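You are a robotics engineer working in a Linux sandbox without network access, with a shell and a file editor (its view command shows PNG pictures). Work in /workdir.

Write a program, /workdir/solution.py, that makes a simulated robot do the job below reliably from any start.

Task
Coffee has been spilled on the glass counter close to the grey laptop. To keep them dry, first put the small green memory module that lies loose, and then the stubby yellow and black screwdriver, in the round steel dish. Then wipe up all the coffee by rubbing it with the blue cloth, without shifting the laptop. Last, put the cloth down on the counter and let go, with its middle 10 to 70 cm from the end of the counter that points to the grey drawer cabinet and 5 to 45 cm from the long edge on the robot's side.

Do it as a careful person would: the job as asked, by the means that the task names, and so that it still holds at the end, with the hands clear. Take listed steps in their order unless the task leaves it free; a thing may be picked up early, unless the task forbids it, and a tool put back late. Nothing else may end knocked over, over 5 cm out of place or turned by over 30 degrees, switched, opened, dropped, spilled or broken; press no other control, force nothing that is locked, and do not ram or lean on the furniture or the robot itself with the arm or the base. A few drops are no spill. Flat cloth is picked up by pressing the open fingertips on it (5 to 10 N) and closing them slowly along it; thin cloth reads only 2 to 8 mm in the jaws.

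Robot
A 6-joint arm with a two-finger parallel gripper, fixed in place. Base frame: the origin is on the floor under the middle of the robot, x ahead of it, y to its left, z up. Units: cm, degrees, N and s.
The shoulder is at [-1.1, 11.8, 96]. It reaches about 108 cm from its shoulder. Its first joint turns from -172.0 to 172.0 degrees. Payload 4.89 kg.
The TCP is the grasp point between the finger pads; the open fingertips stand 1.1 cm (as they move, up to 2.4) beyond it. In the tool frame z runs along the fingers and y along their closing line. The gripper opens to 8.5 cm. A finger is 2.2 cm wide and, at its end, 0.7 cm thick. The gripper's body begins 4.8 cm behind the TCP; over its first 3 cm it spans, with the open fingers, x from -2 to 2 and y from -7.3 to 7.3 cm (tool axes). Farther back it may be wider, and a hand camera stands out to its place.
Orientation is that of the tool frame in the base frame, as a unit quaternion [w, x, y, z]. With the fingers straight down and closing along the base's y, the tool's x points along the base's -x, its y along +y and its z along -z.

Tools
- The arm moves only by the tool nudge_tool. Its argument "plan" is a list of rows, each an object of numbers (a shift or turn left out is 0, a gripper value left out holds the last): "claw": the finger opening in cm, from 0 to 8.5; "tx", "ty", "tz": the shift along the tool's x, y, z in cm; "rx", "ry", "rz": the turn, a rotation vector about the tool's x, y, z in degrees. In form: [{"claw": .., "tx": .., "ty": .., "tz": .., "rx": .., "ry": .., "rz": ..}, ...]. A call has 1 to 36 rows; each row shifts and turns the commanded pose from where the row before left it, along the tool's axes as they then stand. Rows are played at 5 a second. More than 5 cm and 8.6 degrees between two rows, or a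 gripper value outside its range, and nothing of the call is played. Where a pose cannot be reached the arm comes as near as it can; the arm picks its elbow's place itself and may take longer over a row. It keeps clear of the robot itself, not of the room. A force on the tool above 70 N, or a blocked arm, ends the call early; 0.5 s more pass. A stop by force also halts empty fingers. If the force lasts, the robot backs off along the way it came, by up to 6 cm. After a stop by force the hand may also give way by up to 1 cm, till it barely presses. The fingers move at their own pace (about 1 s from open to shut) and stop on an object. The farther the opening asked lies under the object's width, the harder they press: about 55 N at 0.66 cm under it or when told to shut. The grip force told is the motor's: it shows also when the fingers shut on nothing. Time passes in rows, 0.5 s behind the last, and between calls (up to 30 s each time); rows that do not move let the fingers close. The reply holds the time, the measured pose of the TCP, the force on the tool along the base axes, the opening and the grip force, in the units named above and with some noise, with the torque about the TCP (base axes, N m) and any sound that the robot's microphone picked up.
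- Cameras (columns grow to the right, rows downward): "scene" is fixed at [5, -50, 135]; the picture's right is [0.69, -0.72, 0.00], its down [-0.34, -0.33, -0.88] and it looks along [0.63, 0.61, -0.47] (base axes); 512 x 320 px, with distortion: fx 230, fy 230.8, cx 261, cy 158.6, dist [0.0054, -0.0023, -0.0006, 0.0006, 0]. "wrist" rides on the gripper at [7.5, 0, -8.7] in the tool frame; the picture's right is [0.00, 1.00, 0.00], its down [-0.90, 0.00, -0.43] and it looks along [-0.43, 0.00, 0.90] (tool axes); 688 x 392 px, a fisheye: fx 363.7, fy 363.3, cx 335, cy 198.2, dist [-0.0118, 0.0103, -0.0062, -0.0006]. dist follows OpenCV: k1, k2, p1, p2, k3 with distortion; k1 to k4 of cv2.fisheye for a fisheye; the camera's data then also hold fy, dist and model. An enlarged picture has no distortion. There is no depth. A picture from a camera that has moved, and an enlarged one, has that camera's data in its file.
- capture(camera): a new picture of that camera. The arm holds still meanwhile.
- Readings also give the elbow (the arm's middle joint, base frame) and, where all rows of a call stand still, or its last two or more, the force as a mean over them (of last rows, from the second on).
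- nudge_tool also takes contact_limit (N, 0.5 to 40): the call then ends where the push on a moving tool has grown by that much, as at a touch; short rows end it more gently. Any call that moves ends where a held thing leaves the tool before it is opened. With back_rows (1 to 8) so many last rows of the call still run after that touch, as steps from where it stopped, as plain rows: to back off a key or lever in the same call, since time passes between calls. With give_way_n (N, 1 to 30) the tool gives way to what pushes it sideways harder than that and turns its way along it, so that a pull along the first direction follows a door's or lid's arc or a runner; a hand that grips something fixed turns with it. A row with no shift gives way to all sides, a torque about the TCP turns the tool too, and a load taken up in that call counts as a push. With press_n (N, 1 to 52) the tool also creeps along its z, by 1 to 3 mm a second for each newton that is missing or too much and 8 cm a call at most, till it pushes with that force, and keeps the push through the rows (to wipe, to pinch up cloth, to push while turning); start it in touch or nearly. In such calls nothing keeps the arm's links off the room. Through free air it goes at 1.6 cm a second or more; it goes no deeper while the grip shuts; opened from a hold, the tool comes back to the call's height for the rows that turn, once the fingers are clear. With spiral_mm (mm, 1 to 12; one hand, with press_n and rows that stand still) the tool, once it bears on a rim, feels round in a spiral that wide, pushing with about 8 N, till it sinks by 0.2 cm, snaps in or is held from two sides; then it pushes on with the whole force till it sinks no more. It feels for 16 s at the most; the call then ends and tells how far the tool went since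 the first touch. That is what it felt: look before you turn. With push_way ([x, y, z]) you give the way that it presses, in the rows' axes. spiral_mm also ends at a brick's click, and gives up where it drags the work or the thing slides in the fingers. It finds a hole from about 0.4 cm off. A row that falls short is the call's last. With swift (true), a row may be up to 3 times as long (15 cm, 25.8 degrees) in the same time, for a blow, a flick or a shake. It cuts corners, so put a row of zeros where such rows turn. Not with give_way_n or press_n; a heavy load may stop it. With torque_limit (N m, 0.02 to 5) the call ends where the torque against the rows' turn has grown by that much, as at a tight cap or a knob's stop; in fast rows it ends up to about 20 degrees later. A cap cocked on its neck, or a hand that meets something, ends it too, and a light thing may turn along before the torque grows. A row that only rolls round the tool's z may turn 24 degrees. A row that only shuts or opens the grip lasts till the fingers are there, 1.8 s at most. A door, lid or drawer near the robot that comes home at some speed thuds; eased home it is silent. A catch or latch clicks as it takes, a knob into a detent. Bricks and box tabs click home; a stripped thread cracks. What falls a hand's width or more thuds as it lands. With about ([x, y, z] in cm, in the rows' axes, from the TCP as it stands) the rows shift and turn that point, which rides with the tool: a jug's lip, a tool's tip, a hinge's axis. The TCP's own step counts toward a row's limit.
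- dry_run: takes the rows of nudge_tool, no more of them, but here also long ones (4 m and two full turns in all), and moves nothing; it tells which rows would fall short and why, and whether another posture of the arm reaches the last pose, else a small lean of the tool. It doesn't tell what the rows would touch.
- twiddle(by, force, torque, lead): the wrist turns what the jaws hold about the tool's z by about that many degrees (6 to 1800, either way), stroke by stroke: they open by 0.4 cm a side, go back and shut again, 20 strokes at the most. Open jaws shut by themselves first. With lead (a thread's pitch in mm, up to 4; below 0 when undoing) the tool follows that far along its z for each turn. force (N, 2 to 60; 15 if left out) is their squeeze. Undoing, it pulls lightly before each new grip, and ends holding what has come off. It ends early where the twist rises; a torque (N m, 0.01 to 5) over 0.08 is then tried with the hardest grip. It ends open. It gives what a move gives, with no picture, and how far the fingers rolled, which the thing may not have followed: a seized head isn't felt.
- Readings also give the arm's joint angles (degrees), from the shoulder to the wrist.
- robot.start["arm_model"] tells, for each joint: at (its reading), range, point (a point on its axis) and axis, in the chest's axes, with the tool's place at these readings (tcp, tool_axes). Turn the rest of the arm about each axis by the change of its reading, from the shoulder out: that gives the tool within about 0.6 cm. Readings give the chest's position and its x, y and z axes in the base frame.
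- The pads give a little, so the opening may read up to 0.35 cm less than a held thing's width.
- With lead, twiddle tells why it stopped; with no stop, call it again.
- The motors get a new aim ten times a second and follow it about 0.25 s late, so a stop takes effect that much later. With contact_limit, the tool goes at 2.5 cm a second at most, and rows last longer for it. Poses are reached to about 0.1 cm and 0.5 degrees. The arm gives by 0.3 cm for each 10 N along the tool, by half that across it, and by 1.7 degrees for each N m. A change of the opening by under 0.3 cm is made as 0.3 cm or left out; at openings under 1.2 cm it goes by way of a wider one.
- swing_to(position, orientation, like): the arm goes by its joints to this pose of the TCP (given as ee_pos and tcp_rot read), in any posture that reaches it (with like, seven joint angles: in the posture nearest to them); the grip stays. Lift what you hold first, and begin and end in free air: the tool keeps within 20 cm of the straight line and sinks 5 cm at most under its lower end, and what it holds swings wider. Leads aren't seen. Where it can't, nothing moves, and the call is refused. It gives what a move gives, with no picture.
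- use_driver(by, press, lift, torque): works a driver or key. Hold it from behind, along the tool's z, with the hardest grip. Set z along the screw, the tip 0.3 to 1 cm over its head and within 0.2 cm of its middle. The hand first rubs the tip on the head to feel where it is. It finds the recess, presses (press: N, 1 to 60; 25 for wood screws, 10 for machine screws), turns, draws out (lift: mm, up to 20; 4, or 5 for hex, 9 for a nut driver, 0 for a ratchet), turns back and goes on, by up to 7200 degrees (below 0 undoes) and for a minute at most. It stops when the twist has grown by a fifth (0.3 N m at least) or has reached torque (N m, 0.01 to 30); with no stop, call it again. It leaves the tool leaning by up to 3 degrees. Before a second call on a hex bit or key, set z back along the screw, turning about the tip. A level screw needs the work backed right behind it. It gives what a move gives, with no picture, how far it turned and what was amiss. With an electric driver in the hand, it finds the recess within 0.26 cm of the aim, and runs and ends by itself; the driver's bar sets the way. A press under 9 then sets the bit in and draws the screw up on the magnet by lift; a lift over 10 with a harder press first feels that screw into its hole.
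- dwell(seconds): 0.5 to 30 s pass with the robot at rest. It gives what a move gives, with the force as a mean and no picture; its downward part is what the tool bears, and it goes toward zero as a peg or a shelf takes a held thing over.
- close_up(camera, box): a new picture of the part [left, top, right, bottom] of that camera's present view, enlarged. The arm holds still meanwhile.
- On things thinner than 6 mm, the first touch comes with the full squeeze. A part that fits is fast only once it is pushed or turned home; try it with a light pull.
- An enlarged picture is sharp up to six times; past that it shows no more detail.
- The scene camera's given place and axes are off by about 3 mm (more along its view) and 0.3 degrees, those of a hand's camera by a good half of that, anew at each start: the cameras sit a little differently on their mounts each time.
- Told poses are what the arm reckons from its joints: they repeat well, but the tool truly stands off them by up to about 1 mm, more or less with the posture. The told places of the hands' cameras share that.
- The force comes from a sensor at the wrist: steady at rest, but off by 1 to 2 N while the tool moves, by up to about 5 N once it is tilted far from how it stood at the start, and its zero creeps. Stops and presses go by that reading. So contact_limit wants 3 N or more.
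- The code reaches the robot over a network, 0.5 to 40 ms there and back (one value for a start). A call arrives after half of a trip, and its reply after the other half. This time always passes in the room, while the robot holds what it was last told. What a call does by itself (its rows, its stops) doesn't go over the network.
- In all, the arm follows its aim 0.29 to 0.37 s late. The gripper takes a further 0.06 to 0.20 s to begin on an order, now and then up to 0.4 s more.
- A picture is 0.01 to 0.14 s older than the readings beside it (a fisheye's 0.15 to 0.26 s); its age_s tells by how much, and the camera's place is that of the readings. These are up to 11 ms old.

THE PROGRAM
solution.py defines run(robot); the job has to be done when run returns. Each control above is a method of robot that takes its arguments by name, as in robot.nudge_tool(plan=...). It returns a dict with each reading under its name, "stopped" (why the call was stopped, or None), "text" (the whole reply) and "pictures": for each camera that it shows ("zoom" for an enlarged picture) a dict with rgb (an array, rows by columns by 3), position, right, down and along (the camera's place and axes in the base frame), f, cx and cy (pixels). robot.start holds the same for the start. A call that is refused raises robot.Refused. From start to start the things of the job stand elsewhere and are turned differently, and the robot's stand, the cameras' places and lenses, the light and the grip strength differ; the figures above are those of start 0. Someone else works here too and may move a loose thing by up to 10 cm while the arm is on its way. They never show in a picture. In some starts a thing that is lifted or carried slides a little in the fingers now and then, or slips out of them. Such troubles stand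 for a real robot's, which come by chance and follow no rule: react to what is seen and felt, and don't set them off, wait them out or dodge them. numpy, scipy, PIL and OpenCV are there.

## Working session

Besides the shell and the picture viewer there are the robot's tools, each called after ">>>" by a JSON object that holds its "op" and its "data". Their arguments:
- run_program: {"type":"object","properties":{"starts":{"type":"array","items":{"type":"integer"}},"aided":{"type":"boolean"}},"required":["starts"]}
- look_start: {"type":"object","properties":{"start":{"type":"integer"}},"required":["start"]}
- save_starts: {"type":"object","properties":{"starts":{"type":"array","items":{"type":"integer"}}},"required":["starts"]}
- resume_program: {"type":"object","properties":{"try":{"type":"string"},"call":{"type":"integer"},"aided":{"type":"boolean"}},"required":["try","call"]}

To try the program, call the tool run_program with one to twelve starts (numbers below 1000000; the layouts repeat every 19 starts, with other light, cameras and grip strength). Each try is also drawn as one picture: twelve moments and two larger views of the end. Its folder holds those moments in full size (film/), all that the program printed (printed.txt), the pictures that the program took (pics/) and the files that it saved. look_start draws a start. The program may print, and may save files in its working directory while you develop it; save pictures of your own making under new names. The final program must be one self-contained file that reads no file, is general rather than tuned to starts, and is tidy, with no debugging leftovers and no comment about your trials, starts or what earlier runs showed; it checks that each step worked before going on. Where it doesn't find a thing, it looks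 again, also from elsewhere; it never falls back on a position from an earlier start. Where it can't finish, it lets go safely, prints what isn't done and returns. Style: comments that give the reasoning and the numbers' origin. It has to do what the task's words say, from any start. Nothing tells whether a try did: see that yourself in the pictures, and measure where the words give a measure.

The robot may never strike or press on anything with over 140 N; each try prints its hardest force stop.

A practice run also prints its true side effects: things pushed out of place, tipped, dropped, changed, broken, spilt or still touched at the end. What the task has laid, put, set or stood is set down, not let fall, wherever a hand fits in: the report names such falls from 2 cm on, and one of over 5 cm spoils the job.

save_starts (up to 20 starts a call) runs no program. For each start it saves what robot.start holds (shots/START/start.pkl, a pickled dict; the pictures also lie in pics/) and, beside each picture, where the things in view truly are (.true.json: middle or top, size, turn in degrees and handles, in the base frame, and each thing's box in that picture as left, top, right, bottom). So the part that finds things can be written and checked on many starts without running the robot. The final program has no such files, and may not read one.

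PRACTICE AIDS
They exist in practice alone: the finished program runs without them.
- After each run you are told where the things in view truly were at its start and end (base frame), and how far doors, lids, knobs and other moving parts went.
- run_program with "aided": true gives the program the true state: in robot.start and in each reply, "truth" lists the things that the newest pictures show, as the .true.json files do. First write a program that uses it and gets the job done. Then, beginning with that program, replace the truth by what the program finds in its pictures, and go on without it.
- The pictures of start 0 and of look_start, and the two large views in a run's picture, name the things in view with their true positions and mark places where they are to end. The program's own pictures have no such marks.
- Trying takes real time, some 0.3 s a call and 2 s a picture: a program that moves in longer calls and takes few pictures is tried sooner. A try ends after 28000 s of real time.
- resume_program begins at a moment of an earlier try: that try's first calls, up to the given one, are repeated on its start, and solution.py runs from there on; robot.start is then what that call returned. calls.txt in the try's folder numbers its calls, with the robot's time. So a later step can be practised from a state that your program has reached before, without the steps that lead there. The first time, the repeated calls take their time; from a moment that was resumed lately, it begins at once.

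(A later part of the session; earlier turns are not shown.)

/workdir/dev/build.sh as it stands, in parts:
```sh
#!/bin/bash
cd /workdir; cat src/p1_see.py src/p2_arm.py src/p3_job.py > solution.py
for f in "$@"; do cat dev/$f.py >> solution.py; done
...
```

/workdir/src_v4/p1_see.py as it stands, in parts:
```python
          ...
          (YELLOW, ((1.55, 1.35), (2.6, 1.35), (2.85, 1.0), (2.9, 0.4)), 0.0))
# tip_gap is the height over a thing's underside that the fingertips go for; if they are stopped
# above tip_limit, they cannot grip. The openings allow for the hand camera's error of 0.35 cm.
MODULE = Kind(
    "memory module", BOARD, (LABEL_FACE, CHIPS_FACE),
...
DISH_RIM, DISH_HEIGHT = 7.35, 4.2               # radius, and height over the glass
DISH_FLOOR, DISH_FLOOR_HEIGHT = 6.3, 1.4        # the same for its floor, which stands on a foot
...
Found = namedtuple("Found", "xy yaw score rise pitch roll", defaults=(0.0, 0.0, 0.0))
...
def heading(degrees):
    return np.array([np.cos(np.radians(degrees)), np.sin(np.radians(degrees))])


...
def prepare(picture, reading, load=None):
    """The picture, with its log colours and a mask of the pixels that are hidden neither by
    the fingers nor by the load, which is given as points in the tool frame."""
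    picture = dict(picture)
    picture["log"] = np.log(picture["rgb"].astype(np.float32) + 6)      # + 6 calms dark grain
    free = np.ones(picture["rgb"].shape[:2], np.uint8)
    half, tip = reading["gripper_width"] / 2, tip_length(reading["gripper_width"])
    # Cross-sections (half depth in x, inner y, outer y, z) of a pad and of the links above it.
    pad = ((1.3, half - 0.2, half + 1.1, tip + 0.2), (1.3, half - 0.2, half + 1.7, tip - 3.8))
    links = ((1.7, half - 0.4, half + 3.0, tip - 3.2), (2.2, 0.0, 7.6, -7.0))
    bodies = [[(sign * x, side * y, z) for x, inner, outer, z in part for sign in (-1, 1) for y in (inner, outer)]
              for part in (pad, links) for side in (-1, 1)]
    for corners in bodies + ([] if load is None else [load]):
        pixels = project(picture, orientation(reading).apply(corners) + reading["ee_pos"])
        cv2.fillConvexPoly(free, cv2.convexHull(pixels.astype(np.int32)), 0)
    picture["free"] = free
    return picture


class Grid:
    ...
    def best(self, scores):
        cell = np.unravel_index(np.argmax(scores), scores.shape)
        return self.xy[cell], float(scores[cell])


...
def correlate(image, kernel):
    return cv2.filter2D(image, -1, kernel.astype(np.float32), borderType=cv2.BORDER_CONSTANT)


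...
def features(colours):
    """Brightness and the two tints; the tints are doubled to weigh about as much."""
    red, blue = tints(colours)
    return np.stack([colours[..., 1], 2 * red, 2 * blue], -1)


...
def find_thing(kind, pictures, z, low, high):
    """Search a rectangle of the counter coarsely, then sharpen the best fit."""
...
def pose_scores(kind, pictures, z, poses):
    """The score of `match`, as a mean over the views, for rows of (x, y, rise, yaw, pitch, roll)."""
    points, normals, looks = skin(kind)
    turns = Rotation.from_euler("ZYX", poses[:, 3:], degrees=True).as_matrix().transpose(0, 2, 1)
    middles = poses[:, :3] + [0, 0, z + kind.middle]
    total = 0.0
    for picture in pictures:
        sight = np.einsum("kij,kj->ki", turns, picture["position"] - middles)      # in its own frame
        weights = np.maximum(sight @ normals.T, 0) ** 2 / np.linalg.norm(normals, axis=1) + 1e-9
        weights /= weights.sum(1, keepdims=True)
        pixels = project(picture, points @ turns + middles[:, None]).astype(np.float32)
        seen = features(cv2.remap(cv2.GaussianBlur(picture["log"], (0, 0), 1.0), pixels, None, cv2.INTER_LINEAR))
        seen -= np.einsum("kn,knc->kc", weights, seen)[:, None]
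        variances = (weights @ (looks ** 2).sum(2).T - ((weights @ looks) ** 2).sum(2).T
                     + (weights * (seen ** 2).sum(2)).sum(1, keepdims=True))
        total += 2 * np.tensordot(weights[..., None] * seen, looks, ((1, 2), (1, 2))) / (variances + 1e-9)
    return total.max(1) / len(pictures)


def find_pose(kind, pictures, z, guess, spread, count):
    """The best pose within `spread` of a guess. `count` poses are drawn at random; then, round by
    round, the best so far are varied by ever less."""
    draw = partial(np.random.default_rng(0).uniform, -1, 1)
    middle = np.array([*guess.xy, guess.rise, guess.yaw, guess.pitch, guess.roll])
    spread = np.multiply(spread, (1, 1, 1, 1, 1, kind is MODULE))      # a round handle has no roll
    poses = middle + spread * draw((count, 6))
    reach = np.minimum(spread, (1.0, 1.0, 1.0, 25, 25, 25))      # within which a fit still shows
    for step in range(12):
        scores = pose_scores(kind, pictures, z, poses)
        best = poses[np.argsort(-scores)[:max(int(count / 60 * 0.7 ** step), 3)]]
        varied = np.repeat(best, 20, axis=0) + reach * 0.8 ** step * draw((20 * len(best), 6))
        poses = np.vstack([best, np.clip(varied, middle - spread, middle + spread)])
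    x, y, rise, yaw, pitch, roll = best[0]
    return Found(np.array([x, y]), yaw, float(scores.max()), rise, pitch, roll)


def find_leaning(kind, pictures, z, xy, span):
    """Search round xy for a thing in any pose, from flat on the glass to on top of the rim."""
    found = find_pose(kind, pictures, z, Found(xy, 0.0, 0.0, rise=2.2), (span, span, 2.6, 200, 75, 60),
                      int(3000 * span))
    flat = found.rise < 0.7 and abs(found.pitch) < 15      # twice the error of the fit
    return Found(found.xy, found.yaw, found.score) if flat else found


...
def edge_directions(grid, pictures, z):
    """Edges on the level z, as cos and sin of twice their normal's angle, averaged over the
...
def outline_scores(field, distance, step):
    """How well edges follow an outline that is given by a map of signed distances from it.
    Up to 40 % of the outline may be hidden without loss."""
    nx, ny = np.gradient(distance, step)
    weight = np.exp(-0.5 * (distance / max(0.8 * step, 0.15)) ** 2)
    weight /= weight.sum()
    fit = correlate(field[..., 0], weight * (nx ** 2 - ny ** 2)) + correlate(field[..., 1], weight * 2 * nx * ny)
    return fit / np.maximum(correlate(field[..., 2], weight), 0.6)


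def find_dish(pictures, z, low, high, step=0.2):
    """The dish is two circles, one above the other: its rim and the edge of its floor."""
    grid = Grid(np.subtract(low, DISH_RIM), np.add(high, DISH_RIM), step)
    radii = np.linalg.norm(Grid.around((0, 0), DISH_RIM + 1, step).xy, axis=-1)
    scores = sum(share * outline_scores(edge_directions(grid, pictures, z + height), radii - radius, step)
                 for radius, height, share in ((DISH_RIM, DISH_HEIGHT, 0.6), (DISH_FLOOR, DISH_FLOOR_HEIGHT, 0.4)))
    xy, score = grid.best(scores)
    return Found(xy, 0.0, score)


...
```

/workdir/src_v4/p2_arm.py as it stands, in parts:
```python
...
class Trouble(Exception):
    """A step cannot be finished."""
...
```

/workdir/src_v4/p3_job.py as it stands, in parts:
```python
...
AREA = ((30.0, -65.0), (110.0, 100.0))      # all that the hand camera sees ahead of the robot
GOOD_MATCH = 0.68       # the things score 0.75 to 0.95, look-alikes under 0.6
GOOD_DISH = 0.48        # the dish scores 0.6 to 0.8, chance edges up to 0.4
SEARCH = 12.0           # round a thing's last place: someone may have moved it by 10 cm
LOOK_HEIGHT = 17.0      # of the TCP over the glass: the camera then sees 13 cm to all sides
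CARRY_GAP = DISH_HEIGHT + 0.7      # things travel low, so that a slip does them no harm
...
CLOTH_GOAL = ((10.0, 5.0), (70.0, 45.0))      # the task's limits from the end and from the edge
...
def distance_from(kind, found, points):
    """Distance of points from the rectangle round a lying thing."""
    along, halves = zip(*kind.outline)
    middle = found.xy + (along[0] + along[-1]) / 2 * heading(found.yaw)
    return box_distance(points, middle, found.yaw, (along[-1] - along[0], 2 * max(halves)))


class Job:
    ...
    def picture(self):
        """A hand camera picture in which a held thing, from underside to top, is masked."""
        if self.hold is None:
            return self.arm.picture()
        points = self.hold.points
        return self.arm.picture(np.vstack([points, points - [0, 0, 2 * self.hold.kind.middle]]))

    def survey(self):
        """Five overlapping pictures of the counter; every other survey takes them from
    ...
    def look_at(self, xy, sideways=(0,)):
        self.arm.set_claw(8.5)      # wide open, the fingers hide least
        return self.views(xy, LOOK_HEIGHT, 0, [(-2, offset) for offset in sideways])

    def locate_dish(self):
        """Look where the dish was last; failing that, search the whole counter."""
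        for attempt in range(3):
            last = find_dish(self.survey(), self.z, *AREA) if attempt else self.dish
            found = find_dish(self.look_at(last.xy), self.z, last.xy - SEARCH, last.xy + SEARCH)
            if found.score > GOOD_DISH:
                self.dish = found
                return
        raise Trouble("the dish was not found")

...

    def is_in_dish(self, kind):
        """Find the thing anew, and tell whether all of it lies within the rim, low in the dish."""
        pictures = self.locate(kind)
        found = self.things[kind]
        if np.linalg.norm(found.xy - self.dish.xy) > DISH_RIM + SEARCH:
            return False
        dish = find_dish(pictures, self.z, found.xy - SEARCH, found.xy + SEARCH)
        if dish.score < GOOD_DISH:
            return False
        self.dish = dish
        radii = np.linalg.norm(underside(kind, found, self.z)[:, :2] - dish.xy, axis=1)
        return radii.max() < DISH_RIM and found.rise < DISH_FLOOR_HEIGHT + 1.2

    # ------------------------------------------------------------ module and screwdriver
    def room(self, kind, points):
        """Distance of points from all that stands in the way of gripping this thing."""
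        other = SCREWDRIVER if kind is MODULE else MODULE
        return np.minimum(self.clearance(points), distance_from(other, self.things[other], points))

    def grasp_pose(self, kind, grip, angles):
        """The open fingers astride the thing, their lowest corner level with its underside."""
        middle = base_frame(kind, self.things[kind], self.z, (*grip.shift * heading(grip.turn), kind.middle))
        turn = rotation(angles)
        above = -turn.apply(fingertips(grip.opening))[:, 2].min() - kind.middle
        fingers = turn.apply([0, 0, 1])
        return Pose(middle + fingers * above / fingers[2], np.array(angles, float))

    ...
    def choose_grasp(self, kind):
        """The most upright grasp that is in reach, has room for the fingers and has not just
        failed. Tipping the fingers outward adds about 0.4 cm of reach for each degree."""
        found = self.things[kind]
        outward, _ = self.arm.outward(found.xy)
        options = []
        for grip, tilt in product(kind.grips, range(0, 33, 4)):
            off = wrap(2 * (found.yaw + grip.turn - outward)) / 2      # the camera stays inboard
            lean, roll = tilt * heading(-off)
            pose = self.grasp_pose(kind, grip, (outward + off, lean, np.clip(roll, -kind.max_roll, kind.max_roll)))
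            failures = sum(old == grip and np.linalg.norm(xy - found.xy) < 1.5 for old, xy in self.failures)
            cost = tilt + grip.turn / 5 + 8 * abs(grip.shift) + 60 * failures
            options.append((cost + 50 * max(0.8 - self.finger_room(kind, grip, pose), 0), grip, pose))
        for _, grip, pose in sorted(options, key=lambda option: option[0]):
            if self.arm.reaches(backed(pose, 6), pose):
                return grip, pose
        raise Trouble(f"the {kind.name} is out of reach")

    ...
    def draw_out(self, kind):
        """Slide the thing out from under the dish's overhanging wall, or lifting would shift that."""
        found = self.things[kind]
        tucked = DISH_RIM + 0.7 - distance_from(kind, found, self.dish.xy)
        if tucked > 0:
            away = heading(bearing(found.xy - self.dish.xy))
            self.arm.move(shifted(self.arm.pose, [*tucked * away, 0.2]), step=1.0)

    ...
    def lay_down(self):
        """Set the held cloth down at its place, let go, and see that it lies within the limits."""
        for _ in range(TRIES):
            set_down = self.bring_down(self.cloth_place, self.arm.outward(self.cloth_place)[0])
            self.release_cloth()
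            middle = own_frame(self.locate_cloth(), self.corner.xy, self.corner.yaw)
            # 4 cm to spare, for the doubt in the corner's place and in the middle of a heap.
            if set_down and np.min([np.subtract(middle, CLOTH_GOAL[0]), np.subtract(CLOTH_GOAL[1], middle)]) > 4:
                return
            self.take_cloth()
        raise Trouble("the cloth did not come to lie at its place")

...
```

View /workdir/start0/pics/000_scene.png

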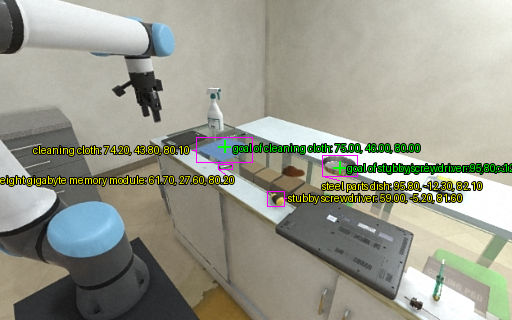

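```bash
cd /workdir; python3 - <<'E'
p='src/p3_job.py'; s=open(p).read()
a=s.index("    def locate_dish(self):"); b=s.index("    def is_in_dish(self, kind):")
s=s[:a]+'''    def search(self, finder, last):
        """The best fit on the whole counter; but the last place if that is only a chance fit,
        since the hand must not go down among tall things for nothing."""
        found = finder(self.survey(), self.z, *AREA)
        return found if found.score > CHANCE_FIT else last

    def locate_dish(self):
        """Look where the dish was last; failing that, search the whole counter."""
        for attempt in range(3):
            last = self.search(find_dish, self.dish) if attempt else self.dish
            found = find_dish(self.look_at(last.xy), self.z, last.xy - SEARCH, last.xy + SEARCH)
            if found.score > GOOD_DISH:
                self.dish = found
                return
        raise Trouble("the dish was not found")

    def locate(self, kind):
        """Look where the thing was last; failing that, search the whole counter. Returns the
        pictures that show it. After a slip it may lean on the dish or lie on the laptop: where
        that may be so, two more views, wider apart each time, tell its height and tilt."""
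        for attempt, apart in enumerate((6, 9, 12)):
            last = self.search(partial(find_thing, kind), self.things[kind]) if attempt else self.things[kind]
            pictures = self.look_at(last.xy)
            found = find_thing(kind, pictures, self.z, last.xy - SEARCH - 3, last.xy + SEARCH + 3)
            if found.score < GOOD_MATCH or self.room(kind, found.xy) < 5:      # 5: half its length
                pictures += self.look_at((found if found.score > CHANCE_FIT else last).xy, (-apart, apart))
                found = find_leaning(kind, pictures, self.z, found.xy, 2.5)
                if found.score < GOOD_MATCH:      # it may have bounced off by its own length
                    found = find_leaning(kind, pictures, self.z, last.xy, 7.0)
            if found.score > GOOD_MATCH:
                self.things[kind] = found
                return pictures
        raise Trouble(f"the {kind.name} was not found")

'''+s[b:]
s=s.replace("""GOOD_MATCH = 0.68       # the things score 0.75 to 0.95, look-alikes under 0.6
GOOD_DISH = 0.48        # the dish scores 0.6 to 0.8, chance edges up to 0.4
""","""GOOD_MATCH = 0.68       # the things score 0.75 to 0.95, look-alikes under 0.6
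GOOD_DISH = 0.48        # the dish scores 0.6 to 0.8
CHANCE_FIT = 0.45       # print and edges under the glass score up to this, for either
""")
s=s.replace("""            lean, roll = tilt * heading(-off)
            pose = self.grasp_pose(kind, grip, (outward + off, lean, np.clip(roll, -kind.max_roll, kind.max_roll)))
            failures = sum(old == grip and np.linalg.norm(xy - found.xy) < 1.5 for old, xy in self.failures)
            cost = tilt + grip.turn / 5 + 8 * abs(grip.shift) + 60 * failures
""","""            lean, roll = tilt * heading(-off)
            roll = np.clip(roll, -kind.max_roll, kind.max_roll)
            pose = self.grasp_pose(kind, grip, (outward + off, lean, roll))
            failures = sum(old == grip and np.linalg.norm(xy - found.xy) < 1.5 for old, xy in self.failures)
            # In degrees of tilt. A failure, or less room than twice the camera's error, outweighs the rest.
            cost = tilt + grip.turn / 5 + 8 * abs(grip.shift) + 60 * failures
""")
s=s.replace("""        return radii.max() < DISH_RIM and found.rise < DISH_FLOOR_HEIGHT + 1.2
""","""        # The screwdriver may rest on the module, 0.4 cm up; the rest allows for the fit's error.
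        return radii.max() < DISH_RIM and found.rise < DISH_FLOOR_HEIGHT + 1.2
""")
s=s.replace("""            if set_down and np.min([np.subtract(middle, CLOTH_GOAL[0]), np.subtract(CLOTH_GOAL[1], middle)]) > 4:
""","""            margin = np.min([np.subtract(middle, CLOTH_GOAL[0]), np.subtract(CLOTH_GOAL[1], middle)])
            if set_down and margin > 4:
""")
s=s.replace("""            # 4 cm to spare, for the doubt in the corner's place and in the middle of a heap.
            margin = np.min([np.subtract(middle, CLOTH_GOAL[0]), np.subtract(CLOTH_GOAL[1], middle)])
            if set_down and margin > 4:
""","""            margin = np.min([np.subtract(middle, CLOTH_GOAL[0]), np.subtract(CLOTH_GOAL[1], middle)])
            if set_down and margin > 4:      # for the doubt in the corner's place and a heap's middle
""")
s=s.replace("""        tucked = DISH_RIM + 0.7 - distance_from(kind, found, self.dish.xy)
""","""        tucked = DISH_RIM + 0.7 - distance_from(kind, found, self.dish.xy)      # 0.7: camera error, twice
""")
open(p,'w').write(s)
p='src/p1_see.py'; s=open(p).read()
s=s.replace("""    bodies = [[(sign * x, side * y, z) for x, inner, outer, z in part for sign in (-1, 1) for y in (inner, outer)]
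              for part in (pad, links) for side in (-1, 1)]
""","""    bodies = [[(sign * x, side * y, z) for x, *ys, z in part for sign in (-1, 1) for y in ys]
              for part in (pad, links) for side in (-1, 1)]
""")
s=s.replace("""        seen = features(cv2.remap(cv2.GaussianBlur(picture["log"], (0, 0), 1.0), pixels, None, cv2.INTER_LINEAR))
""","""        smooth = cv2.GaussianBlur(picture["log"], (0, 0), 1.0)
        seen = features(cv2.remap(smooth, pixels, None, cv2.INTER_LINEAR))
""")
s=s.replace("""    fit = correlate(field[..., 0], weight * (nx ** 2 - ny ** 2)) + correlate(field[..., 1], weight * 2 * nx * ny)
""","""    fit = (correlate(field[..., 0], weight * (nx ** 2 - ny ** 2))
           + correlate(field[..., 1], weight * 2 * nx * ny))
""")
s=s.replace("""    scores = sum(share * outline_scores(edge_directions(grid, pictures, z + height), radii - radius, step)
                 for radius, height, share in ((DISH_RIM, DISH_HEIGHT, 0.6), (DISH_FLOOR, DISH_FLOOR_HEIGHT, 0.4)))
    xy, score = grid.best(scores)
""","""    rim, floor = (outline_scores(edge_directions(grid, pictures, z + height), radii - radius, step)
                  for radius, height in ((DISH_RIM, DISH_HEIGHT), (DISH_FLOOR, DISH_FLOOR_HEIGHT)))
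    xy, score = grid.best(0.6 * rim + 0.4 * floor)      # the wall hides part of the floor
""")
s=s.replace("""    found = find_pose(kind, pictures, z, Found(xy, 0.0, 0.0, rise=2.2), (span, span, 2.6, 200, 75, 60),
                      int(3000 * span))
""","""    spread = (span, span, 2.6, 200, 75, 60)      # the yaws overlap, so that none lies at an end
    found = find_pose(kind, pictures, z, Found(xy, 0.0, 0.0, rise=2.2), spread, int(3000 * span))
""")
s=s.replace("""    return Found(np.array([x, y]), yaw, float(scores.max()), rise, pitch, roll)""","""    return Found(np.array([x, y]), yaw, float(scores.max()), rise, pitch, roll)""")
s=s.replace("""# tip_gap is the height over a thing's underside that the fingertips go for; if they are stopped
# above tip_limit, they cannot grip. The openings allow for the hand camera's error of 0.35 cm.
""","""# tip_gap is the height over a thing's underside that the fingertips go for; if they are stopped
# above tip_limit, they cannot grip. The openings allow for the hand camera's error of 0.35 cm.
""")
open(p,'w').write(s)
E
awk 'length>112{print FILENAME": "FNR": "length}' src/*.py; grep -h "find_dish" runs/02[0-4]_*/log.txt | sed -E 's/.*,s([0-9.]+).*/\1/' | sort | uniq -c | head -20 | tr '\n' ' '; dev/build.sh hooks
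```

```text
      2 0.26       1 0.28       1 0.37       1 0.38       1 0.45       1 0.47       1 0.49       3 0.50       1 0.52       1 0.53       4 0.54       7 0.56       3 0.57       3 0.58       4 0.59       5 0.60      12 0.61       9 0.62       7 0.63       4 0.64 
```

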